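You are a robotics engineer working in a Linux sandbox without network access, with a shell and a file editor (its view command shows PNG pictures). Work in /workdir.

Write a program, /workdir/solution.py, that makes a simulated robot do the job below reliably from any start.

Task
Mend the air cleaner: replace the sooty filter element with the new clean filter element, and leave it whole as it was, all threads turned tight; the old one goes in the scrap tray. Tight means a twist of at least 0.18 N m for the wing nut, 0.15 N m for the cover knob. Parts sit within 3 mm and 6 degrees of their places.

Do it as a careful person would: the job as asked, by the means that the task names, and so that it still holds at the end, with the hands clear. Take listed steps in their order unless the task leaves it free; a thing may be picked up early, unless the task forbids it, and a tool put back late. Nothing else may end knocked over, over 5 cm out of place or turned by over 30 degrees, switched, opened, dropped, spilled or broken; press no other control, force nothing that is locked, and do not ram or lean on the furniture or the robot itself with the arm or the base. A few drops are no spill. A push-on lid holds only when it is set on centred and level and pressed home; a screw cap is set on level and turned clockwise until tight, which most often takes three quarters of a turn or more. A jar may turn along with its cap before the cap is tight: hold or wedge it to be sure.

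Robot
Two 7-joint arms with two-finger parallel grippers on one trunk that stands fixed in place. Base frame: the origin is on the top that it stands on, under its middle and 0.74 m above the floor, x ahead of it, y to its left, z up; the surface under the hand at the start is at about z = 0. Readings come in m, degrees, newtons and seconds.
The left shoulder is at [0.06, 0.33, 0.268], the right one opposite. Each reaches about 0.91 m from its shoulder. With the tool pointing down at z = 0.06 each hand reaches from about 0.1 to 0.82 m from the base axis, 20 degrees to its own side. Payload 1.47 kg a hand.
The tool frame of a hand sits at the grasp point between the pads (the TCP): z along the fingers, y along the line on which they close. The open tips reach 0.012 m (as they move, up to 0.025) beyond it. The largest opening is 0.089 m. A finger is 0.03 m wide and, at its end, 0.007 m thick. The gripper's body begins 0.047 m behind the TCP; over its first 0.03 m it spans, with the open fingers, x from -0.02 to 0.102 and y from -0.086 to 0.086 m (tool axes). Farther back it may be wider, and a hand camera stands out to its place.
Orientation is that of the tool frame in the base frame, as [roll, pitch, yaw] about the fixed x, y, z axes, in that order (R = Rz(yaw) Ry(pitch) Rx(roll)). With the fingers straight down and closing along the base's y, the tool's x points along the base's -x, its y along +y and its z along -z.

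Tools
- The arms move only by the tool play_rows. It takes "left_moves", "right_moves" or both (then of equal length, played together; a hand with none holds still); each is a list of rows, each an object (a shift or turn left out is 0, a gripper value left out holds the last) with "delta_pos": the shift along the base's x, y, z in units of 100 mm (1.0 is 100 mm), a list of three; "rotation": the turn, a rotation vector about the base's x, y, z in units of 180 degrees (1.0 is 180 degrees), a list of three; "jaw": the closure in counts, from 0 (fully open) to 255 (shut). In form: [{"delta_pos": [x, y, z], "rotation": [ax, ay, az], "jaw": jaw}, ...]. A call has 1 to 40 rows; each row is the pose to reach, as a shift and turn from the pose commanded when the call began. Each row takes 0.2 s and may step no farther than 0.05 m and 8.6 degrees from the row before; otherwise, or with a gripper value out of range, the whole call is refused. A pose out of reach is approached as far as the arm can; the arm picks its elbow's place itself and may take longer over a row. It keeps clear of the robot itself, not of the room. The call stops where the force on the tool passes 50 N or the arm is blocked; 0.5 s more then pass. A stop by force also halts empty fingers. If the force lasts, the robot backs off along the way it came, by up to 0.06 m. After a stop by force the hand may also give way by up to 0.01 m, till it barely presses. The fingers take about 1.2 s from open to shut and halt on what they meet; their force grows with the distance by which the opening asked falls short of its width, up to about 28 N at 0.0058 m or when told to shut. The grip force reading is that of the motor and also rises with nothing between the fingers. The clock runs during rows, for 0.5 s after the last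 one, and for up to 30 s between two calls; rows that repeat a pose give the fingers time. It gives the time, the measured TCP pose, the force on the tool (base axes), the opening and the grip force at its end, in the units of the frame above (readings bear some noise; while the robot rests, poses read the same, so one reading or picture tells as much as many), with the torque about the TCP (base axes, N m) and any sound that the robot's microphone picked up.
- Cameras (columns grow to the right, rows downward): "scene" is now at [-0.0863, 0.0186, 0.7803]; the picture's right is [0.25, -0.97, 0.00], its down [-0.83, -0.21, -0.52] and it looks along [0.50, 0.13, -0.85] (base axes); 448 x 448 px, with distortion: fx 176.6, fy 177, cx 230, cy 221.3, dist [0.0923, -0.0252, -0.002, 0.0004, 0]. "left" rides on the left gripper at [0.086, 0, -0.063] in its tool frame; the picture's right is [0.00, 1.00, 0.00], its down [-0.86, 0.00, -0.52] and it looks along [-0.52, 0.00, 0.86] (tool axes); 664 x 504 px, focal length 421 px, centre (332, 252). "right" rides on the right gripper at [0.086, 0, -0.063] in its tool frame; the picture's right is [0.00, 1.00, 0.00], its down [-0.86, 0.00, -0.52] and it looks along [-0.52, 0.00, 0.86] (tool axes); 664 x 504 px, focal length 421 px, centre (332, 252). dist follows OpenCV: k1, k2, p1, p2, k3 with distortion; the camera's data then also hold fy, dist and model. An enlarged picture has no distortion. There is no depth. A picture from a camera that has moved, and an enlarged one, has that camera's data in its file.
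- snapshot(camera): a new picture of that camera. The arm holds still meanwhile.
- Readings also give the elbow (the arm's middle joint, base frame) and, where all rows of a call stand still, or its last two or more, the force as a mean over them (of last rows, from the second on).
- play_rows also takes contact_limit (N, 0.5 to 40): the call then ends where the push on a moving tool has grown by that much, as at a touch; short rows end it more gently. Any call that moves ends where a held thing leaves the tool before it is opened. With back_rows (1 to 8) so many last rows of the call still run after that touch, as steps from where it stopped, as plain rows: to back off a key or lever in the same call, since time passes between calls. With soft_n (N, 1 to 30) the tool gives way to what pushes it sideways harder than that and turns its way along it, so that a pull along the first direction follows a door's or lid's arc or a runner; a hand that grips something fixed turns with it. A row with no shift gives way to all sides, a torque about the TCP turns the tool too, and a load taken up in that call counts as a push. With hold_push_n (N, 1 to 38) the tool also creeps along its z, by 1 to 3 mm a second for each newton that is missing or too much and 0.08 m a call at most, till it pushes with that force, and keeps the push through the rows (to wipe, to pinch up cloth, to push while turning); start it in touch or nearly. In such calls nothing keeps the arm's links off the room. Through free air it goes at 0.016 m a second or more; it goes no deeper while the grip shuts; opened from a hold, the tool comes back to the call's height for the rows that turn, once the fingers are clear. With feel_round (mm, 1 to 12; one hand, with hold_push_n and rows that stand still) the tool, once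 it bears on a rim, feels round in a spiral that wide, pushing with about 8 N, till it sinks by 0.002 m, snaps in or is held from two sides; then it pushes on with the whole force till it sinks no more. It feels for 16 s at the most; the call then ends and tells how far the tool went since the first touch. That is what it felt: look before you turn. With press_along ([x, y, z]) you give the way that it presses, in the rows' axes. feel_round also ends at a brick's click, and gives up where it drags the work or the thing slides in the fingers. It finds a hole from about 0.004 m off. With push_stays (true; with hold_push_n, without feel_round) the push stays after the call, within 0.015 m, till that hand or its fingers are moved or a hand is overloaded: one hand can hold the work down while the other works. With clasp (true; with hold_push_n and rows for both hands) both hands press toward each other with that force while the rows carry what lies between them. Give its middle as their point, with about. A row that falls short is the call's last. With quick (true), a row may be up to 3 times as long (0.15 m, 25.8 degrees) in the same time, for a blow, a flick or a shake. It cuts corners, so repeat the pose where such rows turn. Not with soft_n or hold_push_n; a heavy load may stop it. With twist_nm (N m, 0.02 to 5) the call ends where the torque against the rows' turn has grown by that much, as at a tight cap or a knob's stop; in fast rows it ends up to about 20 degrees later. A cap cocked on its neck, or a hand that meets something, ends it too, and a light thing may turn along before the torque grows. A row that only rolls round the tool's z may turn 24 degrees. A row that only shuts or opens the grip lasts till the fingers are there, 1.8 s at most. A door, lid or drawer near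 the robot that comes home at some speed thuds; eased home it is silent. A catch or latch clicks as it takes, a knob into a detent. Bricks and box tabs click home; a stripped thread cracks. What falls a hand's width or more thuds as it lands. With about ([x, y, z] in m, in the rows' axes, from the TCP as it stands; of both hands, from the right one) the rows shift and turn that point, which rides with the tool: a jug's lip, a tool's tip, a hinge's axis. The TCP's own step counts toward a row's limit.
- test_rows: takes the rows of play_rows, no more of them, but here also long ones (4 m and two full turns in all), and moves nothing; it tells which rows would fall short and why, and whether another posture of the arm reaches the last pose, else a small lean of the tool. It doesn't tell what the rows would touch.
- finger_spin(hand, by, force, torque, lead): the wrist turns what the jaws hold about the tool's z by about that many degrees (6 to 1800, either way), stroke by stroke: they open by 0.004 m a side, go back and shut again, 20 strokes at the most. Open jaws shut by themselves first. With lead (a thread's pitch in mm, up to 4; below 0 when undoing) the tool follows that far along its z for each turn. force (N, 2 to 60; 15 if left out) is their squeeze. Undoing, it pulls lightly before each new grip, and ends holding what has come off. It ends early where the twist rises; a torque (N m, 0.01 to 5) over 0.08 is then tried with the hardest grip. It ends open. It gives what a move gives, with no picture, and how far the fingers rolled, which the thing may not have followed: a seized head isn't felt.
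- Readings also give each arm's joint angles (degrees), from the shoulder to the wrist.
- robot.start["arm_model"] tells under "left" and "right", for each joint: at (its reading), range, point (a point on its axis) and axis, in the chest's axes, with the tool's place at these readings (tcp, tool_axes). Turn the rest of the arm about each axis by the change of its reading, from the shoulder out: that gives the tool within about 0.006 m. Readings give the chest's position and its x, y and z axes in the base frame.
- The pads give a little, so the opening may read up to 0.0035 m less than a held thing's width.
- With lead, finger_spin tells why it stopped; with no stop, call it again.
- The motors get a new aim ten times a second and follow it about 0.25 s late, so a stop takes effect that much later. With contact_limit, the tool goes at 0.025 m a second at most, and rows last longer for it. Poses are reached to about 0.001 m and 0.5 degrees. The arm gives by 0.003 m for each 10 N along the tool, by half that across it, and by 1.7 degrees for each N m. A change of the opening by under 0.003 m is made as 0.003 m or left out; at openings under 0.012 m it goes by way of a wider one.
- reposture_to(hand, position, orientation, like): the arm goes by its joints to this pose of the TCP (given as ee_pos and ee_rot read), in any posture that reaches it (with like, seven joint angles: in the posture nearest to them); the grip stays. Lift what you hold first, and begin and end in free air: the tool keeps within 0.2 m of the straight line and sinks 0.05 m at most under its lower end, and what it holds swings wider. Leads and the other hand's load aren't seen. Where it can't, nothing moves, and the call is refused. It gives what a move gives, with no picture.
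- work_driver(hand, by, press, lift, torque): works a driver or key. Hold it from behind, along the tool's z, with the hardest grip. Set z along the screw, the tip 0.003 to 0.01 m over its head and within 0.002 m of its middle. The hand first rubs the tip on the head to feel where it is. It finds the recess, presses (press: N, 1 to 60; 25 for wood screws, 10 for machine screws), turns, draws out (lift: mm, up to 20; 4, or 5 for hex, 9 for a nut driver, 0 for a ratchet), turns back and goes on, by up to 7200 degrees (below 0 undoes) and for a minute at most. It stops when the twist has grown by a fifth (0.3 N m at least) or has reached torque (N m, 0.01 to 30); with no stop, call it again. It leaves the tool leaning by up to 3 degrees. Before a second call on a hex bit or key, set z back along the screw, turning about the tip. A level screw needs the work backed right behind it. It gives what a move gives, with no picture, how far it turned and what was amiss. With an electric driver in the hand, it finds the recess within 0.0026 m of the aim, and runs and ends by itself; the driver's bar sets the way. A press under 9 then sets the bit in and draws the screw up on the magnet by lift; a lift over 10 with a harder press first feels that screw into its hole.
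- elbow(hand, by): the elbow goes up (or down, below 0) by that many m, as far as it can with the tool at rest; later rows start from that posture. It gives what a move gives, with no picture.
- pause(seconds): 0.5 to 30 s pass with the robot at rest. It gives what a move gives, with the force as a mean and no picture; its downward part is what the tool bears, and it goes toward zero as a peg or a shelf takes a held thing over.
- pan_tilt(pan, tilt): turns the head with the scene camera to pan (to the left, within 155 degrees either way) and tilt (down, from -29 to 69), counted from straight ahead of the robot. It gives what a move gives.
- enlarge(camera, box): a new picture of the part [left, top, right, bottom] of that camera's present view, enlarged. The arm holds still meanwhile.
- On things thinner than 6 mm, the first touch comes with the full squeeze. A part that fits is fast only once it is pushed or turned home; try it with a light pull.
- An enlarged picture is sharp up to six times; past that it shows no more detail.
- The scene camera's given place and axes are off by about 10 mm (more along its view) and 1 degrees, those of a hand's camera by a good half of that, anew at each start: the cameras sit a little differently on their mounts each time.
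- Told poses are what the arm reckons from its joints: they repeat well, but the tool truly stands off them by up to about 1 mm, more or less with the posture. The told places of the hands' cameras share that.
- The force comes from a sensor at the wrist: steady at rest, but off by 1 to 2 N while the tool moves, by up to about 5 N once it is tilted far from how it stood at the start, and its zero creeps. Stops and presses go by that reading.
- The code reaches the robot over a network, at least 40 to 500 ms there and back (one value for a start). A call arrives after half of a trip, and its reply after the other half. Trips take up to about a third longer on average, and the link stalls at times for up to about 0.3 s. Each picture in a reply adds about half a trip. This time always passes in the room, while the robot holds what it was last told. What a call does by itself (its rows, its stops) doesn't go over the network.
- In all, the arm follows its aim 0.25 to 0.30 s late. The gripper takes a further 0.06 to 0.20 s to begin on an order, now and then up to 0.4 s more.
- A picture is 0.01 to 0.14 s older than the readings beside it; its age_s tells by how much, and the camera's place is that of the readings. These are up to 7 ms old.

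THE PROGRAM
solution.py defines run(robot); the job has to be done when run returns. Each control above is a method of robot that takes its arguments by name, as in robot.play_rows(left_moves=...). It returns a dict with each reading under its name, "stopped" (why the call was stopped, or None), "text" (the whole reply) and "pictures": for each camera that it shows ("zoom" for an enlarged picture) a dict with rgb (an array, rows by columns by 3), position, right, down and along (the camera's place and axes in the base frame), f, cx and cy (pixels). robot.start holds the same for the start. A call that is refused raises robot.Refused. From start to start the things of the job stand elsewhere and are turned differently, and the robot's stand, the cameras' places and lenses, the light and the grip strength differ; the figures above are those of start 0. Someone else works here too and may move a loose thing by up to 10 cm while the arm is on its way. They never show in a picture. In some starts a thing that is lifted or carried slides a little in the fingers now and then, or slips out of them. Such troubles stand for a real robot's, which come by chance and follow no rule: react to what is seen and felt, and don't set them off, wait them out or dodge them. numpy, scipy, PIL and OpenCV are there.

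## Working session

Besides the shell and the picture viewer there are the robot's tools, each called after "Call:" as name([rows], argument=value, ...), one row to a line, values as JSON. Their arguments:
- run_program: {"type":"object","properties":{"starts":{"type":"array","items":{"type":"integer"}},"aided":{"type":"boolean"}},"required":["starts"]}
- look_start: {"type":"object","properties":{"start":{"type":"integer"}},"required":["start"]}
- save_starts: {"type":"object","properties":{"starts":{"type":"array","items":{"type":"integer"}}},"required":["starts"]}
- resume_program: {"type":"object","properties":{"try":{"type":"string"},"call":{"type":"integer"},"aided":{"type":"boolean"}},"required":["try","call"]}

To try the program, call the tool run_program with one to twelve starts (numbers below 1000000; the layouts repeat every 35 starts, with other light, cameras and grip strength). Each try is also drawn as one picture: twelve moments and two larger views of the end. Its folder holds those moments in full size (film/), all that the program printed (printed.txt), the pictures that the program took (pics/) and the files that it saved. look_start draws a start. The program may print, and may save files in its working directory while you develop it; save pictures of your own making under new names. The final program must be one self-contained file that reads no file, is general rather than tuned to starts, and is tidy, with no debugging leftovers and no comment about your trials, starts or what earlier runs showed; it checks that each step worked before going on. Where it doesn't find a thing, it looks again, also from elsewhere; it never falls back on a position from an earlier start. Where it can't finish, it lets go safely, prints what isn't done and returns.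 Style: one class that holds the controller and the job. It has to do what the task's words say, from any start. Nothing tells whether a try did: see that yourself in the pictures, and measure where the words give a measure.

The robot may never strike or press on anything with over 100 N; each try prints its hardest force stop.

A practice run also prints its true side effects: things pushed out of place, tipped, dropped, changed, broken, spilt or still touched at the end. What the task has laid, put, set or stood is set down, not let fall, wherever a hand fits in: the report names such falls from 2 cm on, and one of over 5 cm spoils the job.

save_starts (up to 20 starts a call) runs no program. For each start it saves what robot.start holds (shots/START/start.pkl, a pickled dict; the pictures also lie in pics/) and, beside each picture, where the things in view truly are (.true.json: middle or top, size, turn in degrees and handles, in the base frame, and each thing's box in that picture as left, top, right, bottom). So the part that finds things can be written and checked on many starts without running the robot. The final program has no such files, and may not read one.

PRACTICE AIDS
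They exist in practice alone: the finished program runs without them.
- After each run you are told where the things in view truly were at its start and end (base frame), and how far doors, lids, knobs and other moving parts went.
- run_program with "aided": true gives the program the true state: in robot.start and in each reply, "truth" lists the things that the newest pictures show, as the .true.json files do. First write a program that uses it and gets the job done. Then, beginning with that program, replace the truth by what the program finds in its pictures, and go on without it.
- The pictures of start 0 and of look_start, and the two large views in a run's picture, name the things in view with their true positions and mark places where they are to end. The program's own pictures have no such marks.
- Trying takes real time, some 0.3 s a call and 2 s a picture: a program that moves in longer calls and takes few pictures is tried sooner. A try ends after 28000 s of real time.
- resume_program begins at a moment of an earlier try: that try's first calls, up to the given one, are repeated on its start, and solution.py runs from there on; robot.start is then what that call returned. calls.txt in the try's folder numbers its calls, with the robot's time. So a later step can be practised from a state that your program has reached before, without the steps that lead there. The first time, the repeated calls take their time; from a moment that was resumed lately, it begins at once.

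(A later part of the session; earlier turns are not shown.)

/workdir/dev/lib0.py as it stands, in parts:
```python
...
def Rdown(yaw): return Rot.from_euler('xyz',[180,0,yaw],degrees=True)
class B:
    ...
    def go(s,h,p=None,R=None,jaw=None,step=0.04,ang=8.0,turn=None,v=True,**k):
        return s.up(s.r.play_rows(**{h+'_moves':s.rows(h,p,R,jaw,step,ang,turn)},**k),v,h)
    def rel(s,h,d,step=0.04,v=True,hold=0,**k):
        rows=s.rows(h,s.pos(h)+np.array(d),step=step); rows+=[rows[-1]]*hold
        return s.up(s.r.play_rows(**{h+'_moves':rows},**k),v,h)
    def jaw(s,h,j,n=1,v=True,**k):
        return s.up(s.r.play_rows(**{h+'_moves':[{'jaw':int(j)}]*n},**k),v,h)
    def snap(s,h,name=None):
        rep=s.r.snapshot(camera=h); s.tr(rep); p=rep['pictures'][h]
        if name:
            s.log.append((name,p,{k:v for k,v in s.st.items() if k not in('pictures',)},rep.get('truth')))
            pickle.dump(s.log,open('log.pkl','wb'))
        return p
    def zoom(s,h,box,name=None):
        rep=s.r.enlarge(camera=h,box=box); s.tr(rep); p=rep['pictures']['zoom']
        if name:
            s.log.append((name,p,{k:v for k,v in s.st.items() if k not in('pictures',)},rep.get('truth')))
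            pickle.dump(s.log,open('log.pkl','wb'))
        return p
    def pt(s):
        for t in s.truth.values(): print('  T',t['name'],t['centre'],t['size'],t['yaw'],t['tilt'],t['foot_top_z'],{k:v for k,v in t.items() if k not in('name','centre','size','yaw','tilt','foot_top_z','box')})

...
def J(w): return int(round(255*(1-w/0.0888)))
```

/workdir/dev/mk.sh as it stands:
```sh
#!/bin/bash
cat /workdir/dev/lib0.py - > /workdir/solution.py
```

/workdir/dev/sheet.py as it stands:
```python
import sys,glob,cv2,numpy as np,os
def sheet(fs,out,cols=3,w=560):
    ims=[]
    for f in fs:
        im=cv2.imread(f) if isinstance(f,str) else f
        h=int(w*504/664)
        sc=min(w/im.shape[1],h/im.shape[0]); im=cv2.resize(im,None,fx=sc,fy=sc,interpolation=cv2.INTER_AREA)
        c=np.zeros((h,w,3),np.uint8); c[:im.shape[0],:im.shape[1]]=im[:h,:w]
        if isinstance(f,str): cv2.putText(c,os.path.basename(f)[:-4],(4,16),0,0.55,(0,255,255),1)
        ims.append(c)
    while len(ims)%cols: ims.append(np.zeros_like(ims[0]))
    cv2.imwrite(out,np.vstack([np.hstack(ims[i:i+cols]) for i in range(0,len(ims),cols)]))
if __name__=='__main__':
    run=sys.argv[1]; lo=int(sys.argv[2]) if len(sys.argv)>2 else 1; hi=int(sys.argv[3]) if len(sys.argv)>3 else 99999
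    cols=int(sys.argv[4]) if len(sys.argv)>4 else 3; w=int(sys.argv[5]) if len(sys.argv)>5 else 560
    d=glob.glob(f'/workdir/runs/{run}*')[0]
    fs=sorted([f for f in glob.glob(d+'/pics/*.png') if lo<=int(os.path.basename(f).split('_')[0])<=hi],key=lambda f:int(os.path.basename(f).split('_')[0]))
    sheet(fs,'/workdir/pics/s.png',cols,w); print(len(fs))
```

```bash
cd /workdir; cut -c1-330 runs/011*/out.txt; python3 dev/sheet.py 011 1 9999 3 500
```

```text
    time: 303.1 | ee_pos: [0.4002, -0.1201, 0.1666] | ee_rot: [-179.9, 0.1, 90.1] | wrist_force: [0.8, 0.6, -0.2] | ft_torque: [-0.1, 0.12, 0.0] | width: 0.0296 | grip_force: 0.1 | joint angles: [120.3, -54.7, -74.7, 132.6, -54.0, 76.7, -16.8] | stopped: None
    time: 304.5 | ee_pos: [0.4009, -0.1203, 0.1666] | ee_rot: [179.9, 0.0, 90.1] | wrist_force: [3.0, 1.1, 0.0] | mean force: [2.2, 0.97, -0.13] | ft_torque: [-0.1, 0.02, 0.0] | width: 0.016 | grip_force: 27.9 | joint angles: [120.1, -54.7, -74.6, 132.6, -54.1, 76.5, -16.8] | stopped: None
94.9 0.016 [-0.17, 0.03, -0.07] None
99.8 0.0156 [-0.09, 0.06, -0.05] None
105.0 0.0152 [-0.09, 0.09, 0.0] None
109.50000000000001 0.0148 [-0.13, 0.04, -0.22] None
114.4 0.0148 [-0.13, 0.06, -0.3] None
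119.5 0.0152 [-0.11, 0.09, -0.26] None
124.49999999999999 0.0152 [-0.09, 0.11, -0.21] None
    time: 311.3 | ee_pos: [0.4009, -0.1202, 0.1673] | ee_rot: [179.9, 0.2, -180.0] | wrist_force: [3.4, -1.6, 1.5] | ft_torque: [-0.08, -0.06, -0.02] | width: 0.0148 | grip_force: 27.8 | joint angles: [125.7, -70.3, -72.2, 131.2, -63.9, 89.6, -100.1] | stopped: None
{'name': 'wing nut', 'centre': [0.4, -0.12, 0.149], 'size': [0.04, 0.017, 0.02], 'yaw': 160.0, 'tilt': 0, 'foot_top_z': [0.139, 0.159]}
    time: 312.8 | ee_pos: [0.3999, -0.1208, 0.1663] | ee_rot: [179.9, 0.2, -179.9] | wrist_force: [0.5, 0.5, 0.3] | mean force: [0.93, 0.37, 0.28] | ft_torque: [-0.07, 0.06, 0.0] | width: 0.052 | grip_force: 0.1 | joint angles: [125.5, -70.4, -72.3, 131.5, -64.0, 89.4, -100.1] | stopped: None
    time: 315.8 | ee_pos: [0.4001, -0.1194, 0.1675] | ee_rot: [179.9, 0.0, 90.0] | wrist_force: [0.2, 0.9, 0.0] | ft_torque: [-0.13, 0.01, 0.0] | width: 0.052 | grip_force: 0.1 | joint angles: [120.3, -54.8, -74.5, 132.6, -54.1, 76.6, -16.5] | stopped: None
    time: 318.8 | ee_pos: [0.4007, -0.1199, 0.1669] | ee_rot: [179.9, -0.3, 0.0] | wrist_force: [0.8, 0.5, 0.4] | ft_torque: [-0.08, 0.1, 0.0] | width: 0.052 | grip_force: 0.1 | joint angles: [111.6, -35.1, -73.2, 134.8, -38.6, 62.7, 61.8] | stopped: None
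    time: 322.0 | ee_pos: [0.4017, -0.1202, 0.1668] | ee_rot: [-179.9, 0.1, -179.9] | wrist_force: [3.4, 0.9, -0.6] | ft_torque: [-0.03, -0.15, -0.02] | width: 0.0152 | grip_force: 28.3 | joint angles: [126.1, -70.8, -72.3, 130.9, -64.2, 90.2, -100.0] | stopped: None
0 3.1999999999999886 0.8000000000000114 0.0152 [ 0.4017 -0.1201  0.1668] [ 3.4  0.9 -0.6] [ 4.4  1.6 -5. ] [0.4, -0.12, 0.15] -19.0
    time: 326.6 | ee_pos: [0.4003, -0.1207, 0.1675] | ee_rot: [179.9, 0.0, 0.2] | wrist_force: [0.5, 0.7, -0.2] | ft_torque: [-0.11, 0.07, 0.0] | width: 0.052 | grip_force: 0.0 | joint angles: [111.8, -35.7, -73.2, 134.7, -38.8, 63.2, 61.9] | stopped: None
   back 8 3.8000000000000114
    time: 329.8 | ee_pos: [0.4016, -0.1206, 0.1675] | ee_rot: [-180.0, 0.1, -179.6] | wrist_force: [3.2, -0.9, 0.0] | ft_torque: [-0.01, -0.08, -0.03] | width: 0.0152 | grip_force: 28.2 | joint angles: [126.1, -71.2, -72.1, 130.9, -64.3, 90.5, -100.3] | stopped: None
1 3.1999999999999886 0.8000000000000114 0.0152 [ 0.4017 -0.1205  0.1676] [ 3.2 -0.9  0. ] [ 5.   1.1 -6.3] [0.4, -0.12, 0.15] 161.0
    time: 334.2 | ee_pos: [0.4003, -0.1206, 0.1679] | ee_rot: [179.8, -0.1, -0.1] | wrist_force: [0.4, 0.7, -0.1] | ft_torque: [-0.11, 0.05, 0.01] | width: 0.052 | grip_force: 0.1 | joint angles: [112.0, -36.0, -73.2, 134.6, -39.1, 63.5, 62.4] | stopped: None
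   back 8 3.599999999999966
2 3.1999999999999886 0.8000000000000114 0.0152 [ 0.4018 -0.1201  0.168 ] [3.6 0.3 0.1] [ 4.5  1.1 -4. ] [0.4, -0.12, 0.15] -19.0
row 2 steps farther than a row can; nothing moved
   back 3 3.6999999999999886
3 3.2000000000000455 0.7999999999999545 0.0152 [ 0.4014 -0.1202  0.1689] [ 3.  -0.7 -0.3] [ 4.5  0.9 -6.6] [0.4, -0.12, 0.151] 161.0
row 2 steps farther than a row can; nothing moved
   back 4 3.7000000000000455
4 3.1999999999999886 0.8000000000000114 0.0152 [ 0.4017 -0.12    0.1689] [ 3.3  0.3 -0.5] [ 4.5  0.7 -4.3] [0.4, -0.12, 0.151] -19.0
row 2 steps farther than a row can; nothing moved
   back 5 3.6999999999999886
5 3.3999999999999773 0.8000000000000114 0.0152 [ 0.4017 -0.1203  0.1696] [ 3.5 -0.5 -0.4] [ 4.4  0.7 -4.4] [0.4, -0.12, 0.151] 161.0
    time: 364.9 | ee_pos: [0.4001, -0.1203, 0.1697] | ee_rot: [-179.9, 0.1, 0.0] | wrist_force: [0.5, 0.7, -0.3] | ft_torque: [-0.11, 0.06, 0.0] | width: 0.052 | grip_force: 0.1 | joint angles: [112.1, -36.7, -73.1, 134.3, -39.3, 64.1, 62.5] | stopped: None
   back 7 3.3999999999999773
6 3.2000000000000455 0.7999999999999545 0.0152 [ 0.4017 -0.1201  0.17  ] [ 3.6  0.3 -0.2] [ 4.6  0.9 -4.1] [0.4, -0.12, 0.152] -19.0
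   back 8 3.7000000000000455
7 3.1999999999999886 0.8000000000000114 0.0148 [ 0.4014 -0.1202  0.1707] [ 2.7 -0.5  0.1] [ 4.4  1.  -6.6] [0.4, -0.12, 0.152] 161.0
   back 8 3.599999999999966
8 3.1999999999999886 0.8000000000000114 0.0148 [ 0.4015 -0.1203  0.171 ] [ 3.8  0.6 -0.4] [ 4.4  1.  -4.4] [0.4, -0.12, 0.153] -19.0
row 2 steps farther than a row can; nothing moved
   back 3 3.6999999999999886
9 3.5 0.7000000000000455 0.0148 [ 0.4019 -0.1203  0.1714] [ 3.2 -0.6  0. ] [ 4.9  1.1 -4.2] [0.4, -0.12, 0.153] 161.0
row 2 steps farther than a row can; nothing moved
   back 4 3.6999999999999886
10 3.1999999999999886 0.8000000000000114 0.0148 [ 0.4011 -0.1202  0.1721] [ 3.4  0.5 -0.4] [ 4.6  1.4 -4.4] [0.4, -0.12, 0.153] -19.0
row 2 steps farther than a row can; nothing moved
   back 5 3.6999999999999886
11 3.1999999999999886 0.8000000000000114 0.0148 [ 0.4001 -0.1196  0.1758] [4.2 0.5 0.1] [ 0.3  1.  -0.6] [0.398, -0.119, 0.157] 162.0
    time: 408.6 | ee_pos: [0.4, -0.1196, 0.1955] | ee_rot: [-179.9, -0.2, -179.9] | wrist_force: [0.5, 1.1, -0.5] | ft_torque: [-0.16, 0.07, -0.01] | width: 0.0148 | grip_force: 28.1 | joint angles: [126.8, -70.2, -68.6, 128.4, -61.1, 93.5, -100.3] | stopped: None
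    time: 409.4 | ee_pos: [0.3999, -0.1198, 0.2258] | ee_rot: [-179.9, -0.3, -179.8] | wrist_force: [0.6, 0.9, -0.3] | ft_torque: [-0.13, 0.08, -0.01] | width: 0.0148 | grip_force: 27.4 | joint angles: [127.5, -68.9, -65.1, 125.2, -58.2, 96.6, -100.9] | stopped: None
  T clean filter element [0.512, -0.208, 0.024] [0.1, 0.052, 0.048] -105.0 0 [0.0, 0.048] {}
  T foam sleeve [0.4, -0.12, 0.103] [0.104, 0.056, 0.041] 90.0 0 [0.082, 0.123] {}
  T filter plate [0.4, -0.12, 0.133] [0.1, 0.052, 0.013] 90.0 0 [0.126, 0.139] {}
  T filter cover [0.36, 0.06, 0.045] [0.12, 0.072, 0.089] 90.0 0 [0.0, 0.089] {}
  T wing nut [0.398, -0.12, 0.207] [0.04, 0.017, 0.02] 162.0 1 [0.196, 0.217] {}
  T cover knob [0.42, -0.28, 0.009] [0.034, 0.031, 0.018] 116.0 0 [0.0, 0.018] {}
  T air cleaner leaflet [0.202, -0.032, 0.133] [0.42, 0.193, 0.265] 78.0 0 [0.0, 0.265] {}
  T scrap tray [0.45, -0.435, 0.013] [0.16, 0.12, 0.026] 114.0 0 [0.0, 0.026] {}
12
```

View /workdir/pics/s.png

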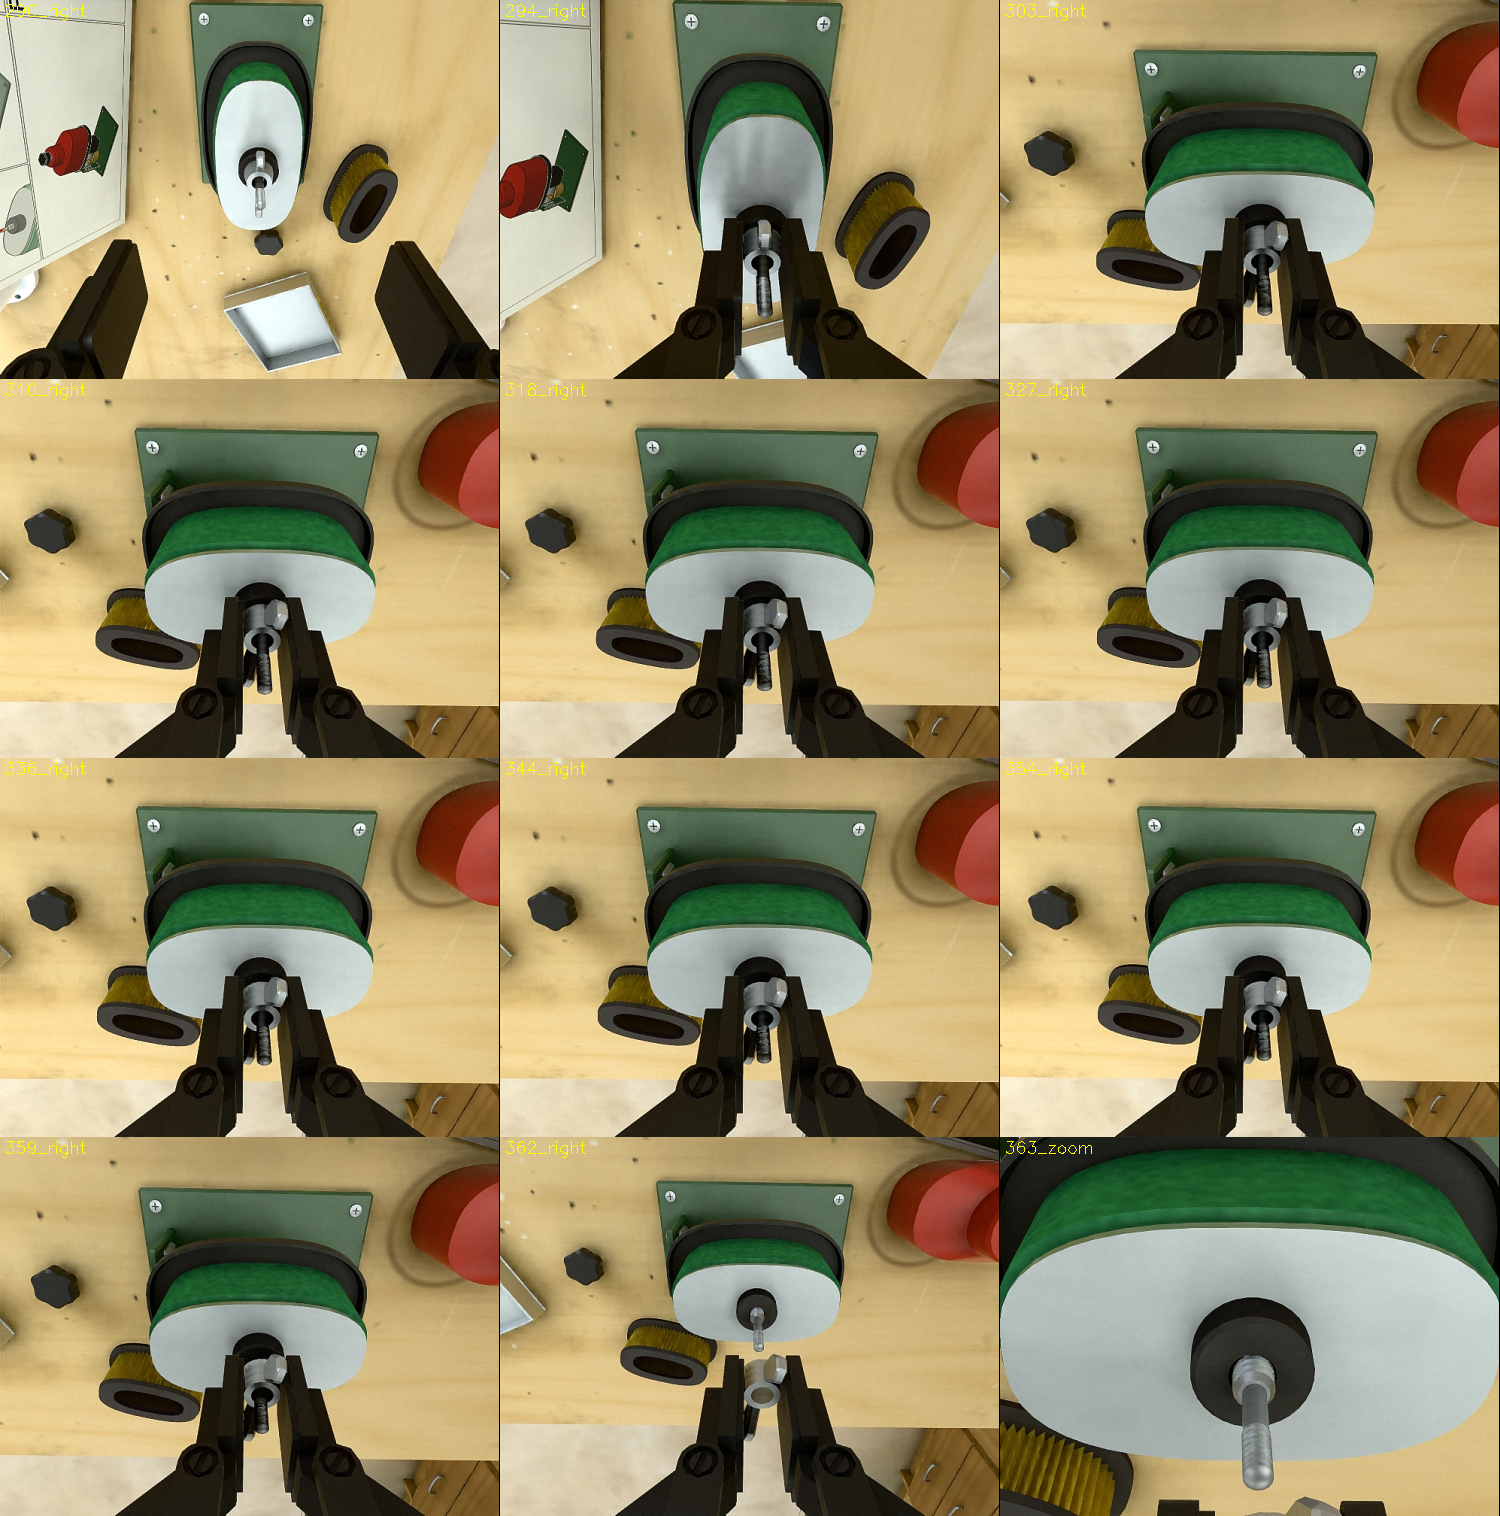

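```bash
cd /workdir; tail -1 runs/011_start7/calls.txt; dev/mk.sh <<'E'
import sys
def run(robot):
    sys.stdout=open('out.txt','w',buffering=1)
    b=B(robot); h='right'
    S=[0.4,-0.12]
    N=[0.37,-0.30]; P=[0.5,0.0]
    b.go(h,N+[0.225],Rdown(180),v=0)
    b.go(h,N+[0.036],Rdown(180),v=0)
    b.rel(h,[0,0,-0.02],step=0.002,contact_limit=3)
    b.jaw(h,J(0.03),v=0); b.rel(h,[0,0,0.05],v=0); b.snap(h,'nut_down')
    b.go(h,N+[0.225],Rdown(180),v=0)
    b.go(h,S+[0.21],Rdown(90),jaw=J(0.04),v=0); b.snap(h,'plate0')
    b.go(h,S+[0.156],Rdown(90))
    b.jaw(h,255); b.snap(h,'plategrip')
    b.rel(h,[0,0,0.01],step=0.005)
    b.rel(h,[0,0,0.06],step=0.02); b.snap(h,'plateup')
    b.go(h,P+[0.225],Rdown(90),v=0)
    b.go(h,P+[0.036],Rdown(90),v=0)
    b.rel(h,[0,0,-0.02],step=0.002,contact_limit=3)
    b.jaw(h,J(0.04),v=0); b.rel(h,[0,0,0.05],v=0); b.snap(h,'plate_down')
    b.go(h,P+[0.225],Rdown(90),v=0)
    b.go(h,S+[0.20],Rdown(150),jaw=J(0.075),v=0); b.snap(h,'foam0'); b.zoom(h,[180,60,500,303],'foamzoom')
    b.go(h,S+[0.20],Rdown(90),v=0); b.snap(h,'foam1')
    b.go(h,S+[0.125],Rdown(90))
    b.snap(h,'foam2')
    b.pt()
    print('CHECKPOINT')
    for w in (0.060,0.056,0.053):
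        b.jaw(h,J(w))
    b.snap(h,'foam3')
    for i in range(4): b.rel(h,[0,0,0.005],step=0.005)
    b.snap(h,'foam4')
    b.pt()
E
```

```text
312 409.5 s enlarge
```

Call:
resume_program(try="011_start7", call=318, aided=true)

```text
refused: call: 1 to 312 in that try
```

```bash
cd /workdir; cut -c1-230 runs/012*/out.txt; python3 dev/sheet.py 012 1 9999 3 560
```

```text
cut: 'runs/012*/out.txt': No such file or directory
Traceback (most recent call last):
  File "/workdir/dev/sheet.py", line 16, in <module>
    d=glob.glob(f'/workdir/runs/{run}*')[0]
      ~~~~~~~~~~~~~~~~~~~~~~~~~~~~~~~~~~^^^
IndexError: list index out of range
```

Call:
resume_program(try="011_start7", call=312, aided=true)

```text
start 7: the program ran to its end; ended at 448 s after 38 calls; force stops 0; side effects: cleaner foam is still touched; picture: runs/012_start7/film.png
truly, at the start (base frame, m): clean filter element middle [0.512, -0.208, 0.024], turned -105.0 degrees; filter cover middle [0.4, -0.12, 0.123], turned 90.0 degrees; cover knob middle [0.4, -0.12, 0.176], turned 90.0 degrees; scrap tray top [0.45, -0.435, 0.004], turned 114.0 degrees; air cleaner leaflet middle [0.202, -0.032, 0.133], turned 78.0 degrees; scrap tray middle [0.45, -0.435, 0.013], turned 114.0 degrees
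truly, at the end (base frame, m): clean filter element middle [0.512, -0.208, 0.024], turned -105.0 degrees; foam sleeve middle [0.399, -0.12, 0.12], turned 90.0 degrees; filter plate middle [0.499, 0.0, 0.007], turned 89.0 degrees; filter cover middle [0.36, 0.06, 0.045], turned 90.0 degrees; wing nut middle [0.369, -0.299, 0.01], turned 161.0 degrees; cover knob middle [0.42, -0.28, 0.009], turned 116.0 degrees; sooty filter element middle [0.4, -0.12, 0.102], turned 90.0 degrees; scrap tray top [0.45, -0.435, 0.004], turned 114.0 degrees; air cleaner leaflet middle [0.202, -0.032, 0.133], turned 78.0 degrees; scrap tray middle [0.45, -0.435, 0.013], turned 114.0 degrees
```

```bash
cd /workdir; cut -c1-230 runs/012*/out.txt; python3 dev/sheet.py 012 1 9999 3 560
```

```text
    time: 414.6 | ee_pos: [0.3697, -0.2997, 0.0283] | ee_rot: [-179.9, -0.1, -179.9] | wrist_force: [0.2, 1.0, 0.3] | ft_torque: [-0.16, 0.06, 0.01] | width: 0.0148 | grip_force: 27.9 | joint angles: [87.1, -95.1, -88.0, 153.5, -9
    time: 422.5 | ee_pos: [0.3993, -0.1198, 0.156] | ee_rot: [-179.9, 0.2, 89.9] | wrist_force: [0.8, 0.9, 0.3] | ft_torque: [-0.14, 0.11, 0.0] | width: 0.04 | grip_force: 0.1 | joint angles: [119.5, -51.0, -76.4, 133.8, -52.5, 72
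    time: 423.9 | ee_pos: [0.4002, -0.1198, 0.1561] | ee_rot: [180.0, 0.1, 89.9] | wrist_force: [2.6, 1.0, -0.2] | mean force: [1.9, 1.09, 0.08] | ft_torque: [-0.16, 0.0, 0.0] | width: 0.024 | grip_force: 27.7 | joint angles: [119
    time: 425.2 | ee_pos: [0.4002, -0.1198, 0.1658] | ee_rot: [180.0, 0.1, 90.0] | wrist_force: [1.6, 1.6, -0.9] | ft_torque: [-0.22, 0.02, 0.0] | width: 0.024 | grip_force: 27.8 | joint angles: [118.9, -50.8, -75.0, 133.0, -51.4,
    time: 426.4 | ee_pos: [0.3988, -0.1196, 0.2265] | ee_rot: [-179.9, 0.1, 90.0] | wrist_force: [0.4, 1.4, -0.4] | ft_torque: [-0.21, 0.05, -0.01] | width: 0.024 | grip_force: 27.6 | joint angles: [117.4, -50.3, -66.9, 127.4, -45
    time: 431.1 | ee_pos: [0.5006, -0.0005, 0.0302] | ee_rot: [179.9, 0.1, 90.0] | wrist_force: [0.4, 1.3, 0.0] | ft_torque: [-0.17, 0.04, 0.0] | width: 0.024 | grip_force: 28.0 | joint angles: [162.4, -59.3, -112.8, 104.7, -62.8,
    time: 440.8 | ee_pos: [0.4001, -0.1197, 0.128] | ee_rot: [179.8, -0.2, 90.0] | wrist_force: [-0.5, -2.6, 7.2] | ft_torque: [0.01, 0.03, -0.03] | width: 0.0748 | grip_force: 0.1 | joint angles: [120.0, -48.0, -81.2, 136.1, -53.
  T clean filter element [0.512, -0.208, 0.024] [0.1, 0.052, 0.048] -105.0 0 [0.0, 0.048] {}
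  T foam sleeve [0.4, -0.12, 0.103] [0.104, 0.056, 0.041] 90.0 0 [0.082, 0.123] {}
  T filter plate [0.499, 0.0, 0.007] [0.1, 0.052, 0.013] 89.0 0 [0.0, 0.013] {}
  T filter cover [0.36, 0.06, 0.045] [0.12, 0.072, 0.089] 90.0 0 [0.0, 0.089] {}
  T wing nut [0.369, -0.299, 0.01] [0.04, 0.017, 0.02] 161.0 0 [0.0, 0.02] {}
  T cover knob [0.42, -0.28, 0.009] [0.034, 0.031, 0.018] 116.0 0 [0.0, 0.018] {}
  T air cleaner leaflet [0.202, -0.032, 0.133] [0.42, 0.193, 0.265] 78.0 0 [0.0, 0.265] {}
  T scrap tray [0.45, -0.435, 0.013] [0.16, 0.12, 0.026] 114.0 0 [0.0, 0.026] {}
  T sooty filter element [0.4, -0.12, 0.102] [0.1, 0.052, 0.048] 90.0 0 [0.078, 0.126] {}
CHECKPOINT
    time: 442.1 | ee_pos: [0.4001, -0.1195, 0.128] | ee_rot: [179.8, -0.5, 90.0] | wrist_force: [-0.3, -1.0, 7.0] | mean force: [-0.14, -0.86, 6.81] | ft_torque: [-0.06, 0.02, 0.0] | width: 0.06 | grip_force: 0.1 | joint angles: [
    time: 443.4 | ee_pos: [0.4, -0.1195, 0.128] | ee_rot: [180.0, -0.5, 90.0] | wrist_force: [-0.2, -0.7, 6.7] | mean force: [-0.18, -0.73, 6.85] | ft_torque: [-0.12, 0.0, -0.01] | width: 0.056 | grip_force: 0.4 | joint angles: [1
    time: 444.2 | ee_pos: [0.4002, -0.1195, 0.128] | ee_rot: [179.8, -0.4, 90.0] | wrist_force: [-0.3, -1.5, 7.5] | mean force: [0.37, -0.72, 6.77] | ft_torque: [-0.03, -0.05, 0.0] | width: 0.056 | grip_force: 10.0 | joint angles:
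    time: 445.3 | ee_pos: [0.4001, -0.1193, 0.1299] | ee_rot: [180.0, -0.3, 90.0] | wrist_force: [0.8, 1.2, 0.0] | ft_torque: [-0.18, 0.1, -0.01] | width: 0.056 | grip_force: 9.5 | joint angles: [119.9, -48.0, -80.9, 135.9, -53.1,
    time: 446.3 | ee_pos: [0.4002, -0.1195, 0.1357] | ee_rot: [180.0, -0.3, 90.0] | wrist_force: [0.4, 1.1, 0.2] | ft_torque: [-0.17, 0.05, -0.01] | width: 0.056 | grip_force: 10.1 | joint angles: [119.4, -48.0, -79.9, 135.6, -52.
    time: 447.3 | ee_pos: [0.4, -0.1194, 0.1401] | ee_rot: [180.0, -0.3, 90.0] | wrist_force: [0.7, 1.1, -0.1] | ft_torque: [-0.17, 0.09, -0.01] | width: 0.056 | grip_force: 9.7 | joint angles: [119.0, -47.9, -79.1, 135.4, -51.8, 
    time: 448.3 | ee_pos: [0.3999, -0.1193, 0.1451] | ee_rot: [-180.0, -0.4, 90.0] | wrist_force: [0.6, 0.9, 0.0] | ft_torque: [-0.13, 0.08, -0.01] | width: 0.056 | grip_force: 10.1 | joint angles: [118.7, -47.9, -78.2, 135.1, -51
  T clean filter element [0.512, -0.208, 0.024] [0.1, 0.052, 0.048] -105.0 0 [0.0, 0.048] {}
  T foam sleeve [0.399, -0.12, 0.12] [0.104, 0.056, 0.041] 90.0 0 [0.099, 0.14] {}
  T filter plate [0.499, 0.0, 0.007] [0.1, 0.052, 0.013] 89.0 0 [0.0, 0.013] {}
  T filter cover [0.36, 0.06, 0.045] [0.12, 0.072, 0.089] 90.0 0 [0.0, 0.089] {}
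  T wing nut [0.369, -0.299, 0.01] [0.04, 0.017, 0.02] 161.0 0 [0.0, 0.02] {}
  T cover knob [0.42, -0.28, 0.009] [0.034, 0.031, 0.018] 116.0 0 [0.0, 0.018] {}
  T air cleaner leaflet [0.202, -0.032, 0.133] [0.42, 0.193, 0.265] 78.0 0 [0.0, 0.265] {}
  T scrap tray [0.45, -0.435, 0.013] [0.16, 0.12, 0.026] 114.0 0 [0.0, 0.026] {}
  T sooty filter element [0.4, -0.12, 0.102] [0.1, 0.052, 0.048] 90.0 0 [0.078, 0.126] {}
12
```

View /workdir/pics/s.png

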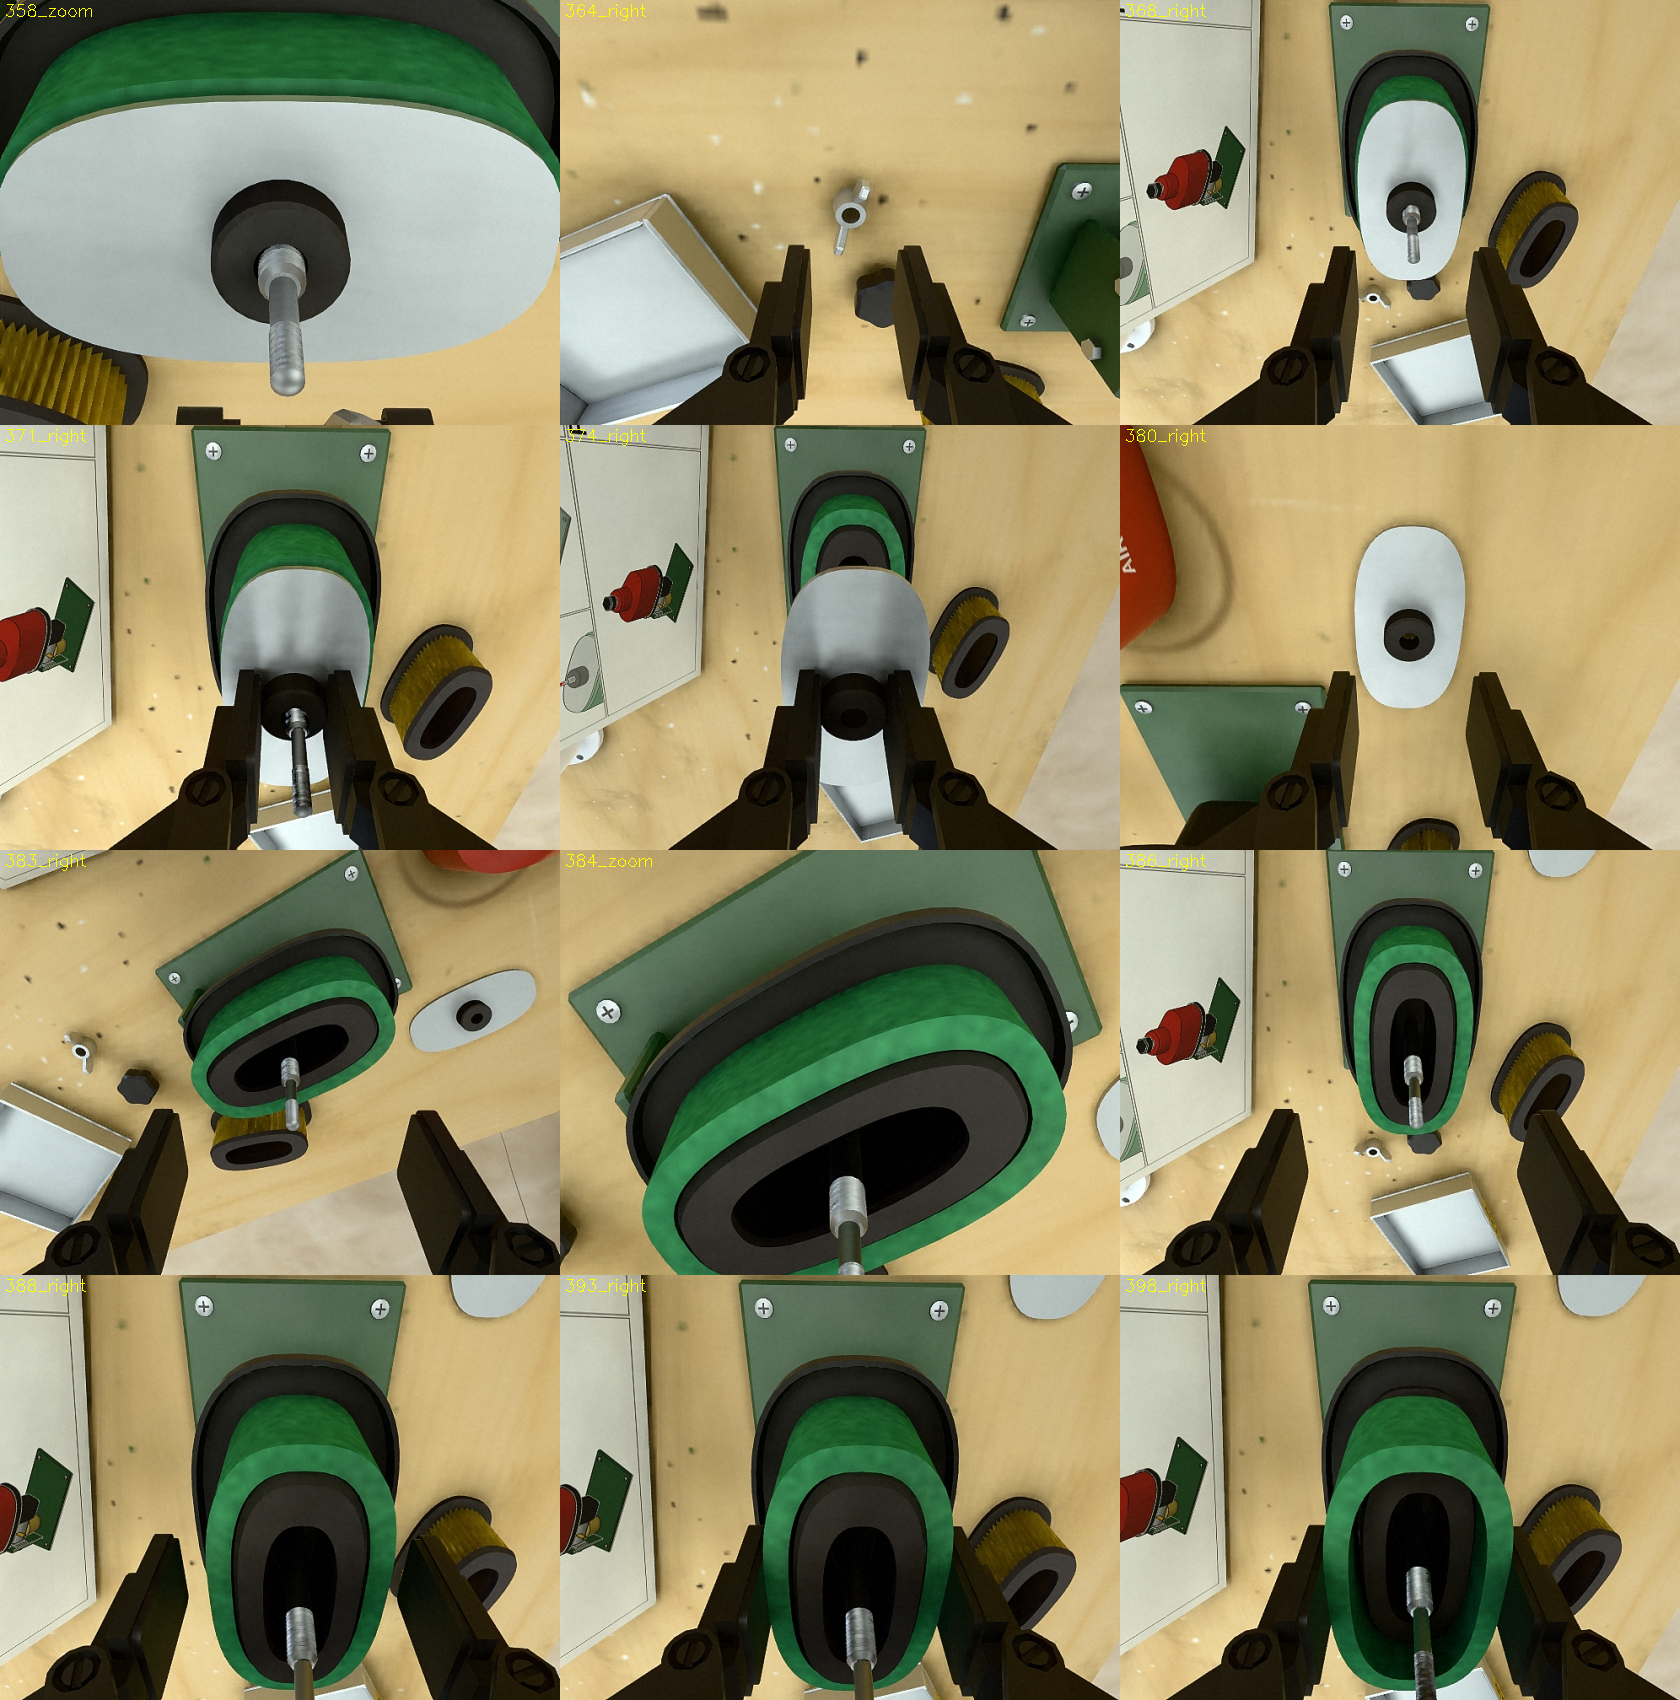

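```bash
cd /workdir; tail -1 runs/012_start7/calls.txt; dev/mk.sh <<'E'
import sys
def run(robot):
    sys.stdout=open('out.txt','w',buffering=1)
    b=B(robot); h='right'
    S=[0.4,-0.12]
    N=[0.37,-0.30]; P=[0.5,0.0]; F=[0.52,0.13]; T=[0.45,-0.435]; E=[0.512,-0.208]
    b.rel(h,[0,0,0.09],step=0.02,v=0); b.snap(h,'foamup')
    b.go(h,F+[0.235],Rdown(90),v=0)
    b.go(h,F+[0.056],Rdown(90),v=0)
    b.rel(h,[0,0,-0.02],step=0.002,contact_limit=3)
    b.jaw(h,J(0.075),v=0); b.rel(h,[0,0,0.06],v=0); b.snap(h,'foam_down')
    b.go(h,F+[0.225],Rdown(90),v=0)
    b.go(h,S+[0.21],Rdown(90),jaw=J(0.06),v=0); b.snap(h,'old0')
    b.go(h,S+[0.134],Rdown(90))
    b.jaw(h,255); b.snap(h,'oldgrip')
    b.rel(h,[0,0,0.01],step=0.005)
    b.rel(h,[0,0,0.1],step=0.02); b.snap(h,'oldup')
    b.go(h,T+[0.24],Rdown(114),v=0)
    b.go(h,T+[0.068],Rdown(114),v=0)
    b.rel(h,[0,0,-0.02],step=0.002,contact_limit=3)
    b.jaw(h,J(0.06),v=0); b.rel(h,[0,0,0.06],v=0); b.snap(h,'old_down')
    b.go(h,T+[0.225],Rdown(90),v=0)
    b.go(h,S+[0.21],Rdown(150),jaw=0,v=0); b.snap(h,'base0'); b.zoom(h,[180,60,500,303],'basezoom')
    b.go(h,S+[0.21],Rdown(90),v=0); b.snap(h,'base1')
    b.go(h,E+[0.21],Rdown(75),jaw=J(0.06),v=0)
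    b.go(h,E+[0.11],Rdown(75),v=0); b.snap(h,'new0')
    b.go(h,E+[0.056],Rdown(75))
    b.jaw(h,255); b.snap(h,'newgrip')
    b.go(h,E+[0.245],Rdown(75),v=0)
    b.go(h,S+[0.245],Rdown(90),v=0); b.snap(h,'newover')
    b.go(h,S+[0.15],Rdown(90))
    b.rel(h,[0,0,-0.02],step=0.002,contact_limit=4)
    b.snap(h,'newin')
    b.jaw(h,J(0.06),v=0); b.go(h,S+[0.21],Rdown(90),v=0); b.snap(h,'newplaced')
    b.pt()
    b.go(h,F+[0.21],Rdown(90),jaw=J(0.075),v=0)
    b.go(h,F+[0.05],Rdown(90),v=0)
    b.jaw(h,255)
    b.go(h,F+[0.235],Rdown(90),v=0)
    b.go(h,S+[0.235],Rdown(90),v=0)
    b.go(h,S+[0.183],Rdown(90)); b.snap(h,'foamover')
    print('CHECK',b.st['time'])
    b.rel(h,[0,0,-0.052],step=0.004,contact_limit=4)
    b.snap(h,'foamin')
    b.jaw(h,J(0.075),v=0); b.go(h,S+[0.21],Rdown(90),v=0); b.snap(h,'foamplaced')
    b.go(h,P+[0.21],Rdown(90),jaw=J(0.04),v=0)
    b.go(h,P+[0.03],Rdown(90),v=0)
    b.jaw(h,255)
    b.go(h,P+[0.22],Rdown(90),v=0)
    b.go(h,S+[0.22],Rdown(90),v=0)
    b.go(h,S+[0.21],Rdown(90)); b.snap(h,'plateover')
    print('CHECK',b.st['time'])
    b.rel(h,[0,0,-0.06],step=0.004,contact_limit=4)
    b.snap(h,'platein')
    b.jaw(h,J(0.04),v=0); b.go(h,S+[0.21],Rdown(90),v=0); b.snap(h,'plateplaced')
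    b.go(h,N+[0.21],Rdown(161),jaw=J(0.034),v=0)
    b.go(h,N+[0.028],Rdown(161),v=0)
    b.jaw(h,255)
    b.go(h,N+[0.22],Rdown(161),v=0)
    b.go(h,S+[0.22],Rdown(180),v=0)
    b.go(h,S+[0.208],Rdown(180)); b.snap(h,'nutover')
    b.pt()
E
```

```text
350 448.4 s snapshot
```

Call:
resume_program(try="012_start7", call=350, aided=true)

```text
start 7: the program ran to its end; ended at 539 s after 75 calls; force stops 0; side effects: cleaner nut is still touched; picture: runs/013_start7/film.png
truly, at the start (base frame, m): clean filter element middle [0.512, -0.208, 0.024], turned -105.0 degrees; filter cover middle [0.4, -0.12, 0.123], turned 90.0 degrees; cover knob middle [0.4, -0.12, 0.176], turned 90.0 degrees; scrap tray top [0.45, -0.435, 0.004], turned 114.0 degrees; air cleaner leaflet middle [0.202, -0.032, 0.133], turned 78.0 degrees; scrap tray middle [0.45, -0.435, 0.013], turned 114.0 degrees
truly, at the end (base frame, m): clean filter element middle [0.399, -0.12, 0.102], turned -90.0 degrees; foam sleeve middle [0.4, -0.121, 0.103], turned 90.0 degrees; filter plate middle [0.399, -0.121, 0.133], turned 89.0 degrees; filter cover middle [0.36, 0.06, 0.045], turned 90.0 degrees; wing nut middle [0.4, -0.119, 0.189], turned -180.0 degrees; cover knob middle [0.42, -0.28, 0.009], turned 116.0 degrees; sooty filter element middle [0.449, -0.433, 0.028], turned 114.0 degrees; air cleaner leaflet middle [0.202, -0.032, 0.133], turned 78.0 degrees; scrap tray middle [0.45, -0.435, 0.013], turned 114.0 degrees
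```

```bash
cd /workdir; cut -c1-190 runs/013*/out.txt; python3 dev/sheet.py 013 1 9999 4 460
```

```text
    time: 456.9 | ee_pos: [0.5205, 0.1298, 0.0456] | ee_rot: [179.8, 0.1, 90.0] | wrist_force: [0.8, 1.3, 0.5] | ft_torque: [-0.16, 0.07, 0.0] | width: 0.056 | grip_force: 10.0 | joint angle
    time: 463.6 | ee_pos: [0.4009, -0.1205, 0.134] | ee_rot: [-179.8, 0.3, 90.0] | wrist_force: [0.4, 0.9, -0.1] | ft_torque: [-0.13, 0.05, 0.0] | width: 0.0596 | grip_force: 0.0 | joint ang
    time: 465.0 | ee_pos: [0.401, -0.1205, 0.1341] | ee_rot: [-179.9, 0.3, 90.0] | wrist_force: [0.5, 0.5, 0.1] | mean force: [0.56, 0.8, 0.07] | ft_torque: [-0.12, 0.07, 0.0] | width: 0.04 
    time: 466.3 | ee_pos: [0.4005, -0.1208, 0.1443] | ee_rot: [-179.9, 0.3, 90.0] | wrist_force: [0.6, 1.0, -1.1] | ft_torque: [-0.14, 0.08, -0.01] | width: 0.04 | grip_force: 27.7 | joint a
    time: 467.9 | ee_pos: [0.4004, -0.1205, 0.2444] | ee_rot: [-179.7, 0.3, 89.9] | wrist_force: [0.4, 1.3, -0.7] | ft_torque: [-0.19, 0.05, 0.0] | width: 0.04 | grip_force: 27.0 | joint ang
    time: 474.0 | ee_pos: [0.45, -0.4349, 0.0601] | ee_rot: [-179.9, 0.1, 114.3] | wrist_force: [0.6, 0.7, 0.5] | ft_torque: [-0.18, 0.07, 0.0] | width: 0.04 | grip_force: 27.9 | joint angle
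    time: 486.2 | ee_pos: [0.5124, -0.2079, 0.0559] | ee_rot: [180.0, -0.1, 74.9] | wrist_force: [1.1, 1.1, 0.2] | ft_torque: [-0.17, 0.14, 0.01] | width: 0.06 | grip_force: 0.2 | joint angl
    time: 487.6 | ee_pos: [0.5122, -0.2076, 0.0555] | ee_rot: [179.9, 0.0, 75.0] | wrist_force: [0.9, 1.0, 0.5] | mean force: [0.67, 0.92, 0.26] | ft_torque: [-0.13, 0.16, 0.0] | width: 0.04
    time: 492.2 | ee_pos: [0.4007, -0.1205, 0.1506] | ee_rot: [180.0, -0.1, 90.1] | wrist_force: [0.5, 1.3, -0.7] | ft_torque: [-0.2, 0.05, 0.01] | width: 0.04 | grip_force: 27.5 | joint ang
    time: 494.9 | ee_pos: [0.4005, -0.1196, 0.1336] | ee_rot: [-180.0, -0.1, 90.2] | wrist_force: [0.7, 1.9, 0.2] | ft_torque: [-0.21, 0.08, 0.01] | width: 0.04 | grip_force: 28.0 | joint an
  T clean filter element [0.399, -0.12, 0.102] [0.1, 0.052, 0.048] -90.0 0 [0.078, 0.126] {}
  T foam sleeve [0.52, 0.129, 0.021] [0.104, 0.056, 0.041] 90.0 0 [0.0, 0.041] {}
  T filter plate [0.499, 0.0, 0.007] [0.1, 0.052, 0.013] 89.0 0 [0.0, 0.013] {}
  T filter cover [0.36, 0.06, 0.045] [0.12, 0.072, 0.089] 90.0 0 [0.0, 0.089] {}
  T cover knob [0.42, -0.28, 0.009] [0.034, 0.031, 0.018] 116.0 0 [0.0, 0.018] {}
  T sooty filter element [0.449, -0.433, 0.028] [0.1, 0.052, 0.048] 114.0 0 [0.004, 0.052] {}
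  T air cleaner leaflet [0.202, -0.032, 0.133] [0.42, 0.193, 0.265] 78.0 0 [0.0, 0.265] {}
  T scrap tray [0.45, -0.435, 0.013] [0.16, 0.12, 0.026] 114.0 0 [0.0, 0.026] {}
  T wing nut [0.369, -0.299, 0.01] [0.04, 0.017, 0.02] 161.0 0 [0.0, 0.02] {}
    time: 503.1 | ee_pos: [0.5199, 0.1308, 0.0528] | ee_rot: [179.8, 0.0, 90.2] | wrist_force: [-0.8, -0.6, 5.2] | mean force: [0.34, 0.73, 2.24] | ft_torque: [-0.14, 0.18, 0.01] | width: 0.
    time: 508.0 | ee_pos: [0.4006, -0.1199, 0.1838] | ee_rot: [180.0, 0.0, 90.2] | wrist_force: [0.6, 1.0, -0.3] | ft_torque: [-0.16, 0.09, 0.01] | width: 0.0332 | grip_force: 25.5 | joint a
CHECK 508.0
    time: 509.4 | ee_pos: [0.4012, -0.1196, 0.1782] | ee_rot: [179.9, 0.0, 90.3] | wrist_force: [0.8, 0.8, 0.3] | ft_torque: [-0.12, 0.1, -0.01] | width: 0.0544 | grip_force: 28.5 | joint an
    time: 517.3 | ee_pos: [0.5005, 0.001, 0.0303] | ee_rot: [179.9, 0.1, 90.0] | wrist_force: [0.6, 0.8, 0.0] | mean force: [0.63, 0.92, -0.09] | ft_torque: [-0.13, 0.07, 0.0] | width: 0.024
    time: 522.0 | ee_pos: [0.4002, -0.1198, 0.2104] | ee_rot: [180.0, -0.4, 89.9] | wrist_force: [0.3, 1.0, -0.4] | ft_torque: [-0.16, 0.04, 0.0] | width: 0.024 | grip_force: 27.7 | joint an
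CHECK 522.0
    time: 525.8 | ee_pos: [0.4004, -0.1194, 0.1568] | ee_rot: [179.9, -0.4, 89.9] | wrist_force: [0.4, 0.9, 0.8] | ft_torque: [-0.1, -0.02, -0.01] | width: 0.024 | grip_force: 27.1 | joint a
    time: 533.7 | ee_pos: [0.3698, -0.2998, 0.0283] | ee_rot: [-179.9, 0.0, 161.1] | wrist_force: [0.5, 1.0, 0.1] | mean force: [0.56, 0.88, 0.11] | ft_torque: [-0.15, 0.06, 0.0] | width: 0.
    time: 539.3 | ee_pos: [0.4006, -0.1189, 0.2079] | ee_rot: [179.6, 0.0, -179.8] | wrist_force: [0.5, 1.3, -0.3] | ft_torque: [-0.19, 0.07, 0.0] | width: 0.016 | grip_force: 28.1 | joint a
  T clean filter element [0.399, -0.12, 0.102] [0.1, 0.052, 0.048] -90.0 0 [0.078, 0.126] {}
  T foam sleeve [0.4, -0.121, 0.103] [0.104, 0.056, 0.041] 90.0 0 [0.082, 0.123] {}
  T filter plate [0.399, -0.121, 0.133] [0.1, 0.052, 0.013] 89.0 0 [0.126, 0.139] {}
  T filter cover [0.36, 0.06, 0.045] [0.12, 0.072, 0.089] 90.0 0 [0.0, 0.089] {}
  T cover knob [0.42, -0.28, 0.009] [0.034, 0.031, 0.018] 116.0 0 [0.0, 0.018] {}
  T sooty filter element [0.449, -0.433, 0.028] [0.1, 0.052, 0.048] 114.0 0 [0.004, 0.052] {}
  T air cleaner leaflet [0.202, -0.032, 0.133] [0.42, 0.193, 0.265] 78.0 0 [0.0, 0.265] {}
  T scrap tray [0.45, -0.435, 0.013] [0.16, 0.12, 0.026] 114.0 0 [0.0, 0.026] {}
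  T wing nut [0.4, -0.119, 0.189] [0.04, 0.017, 0.02] -180.0 1 [0.179, 0.199] {}
22
```

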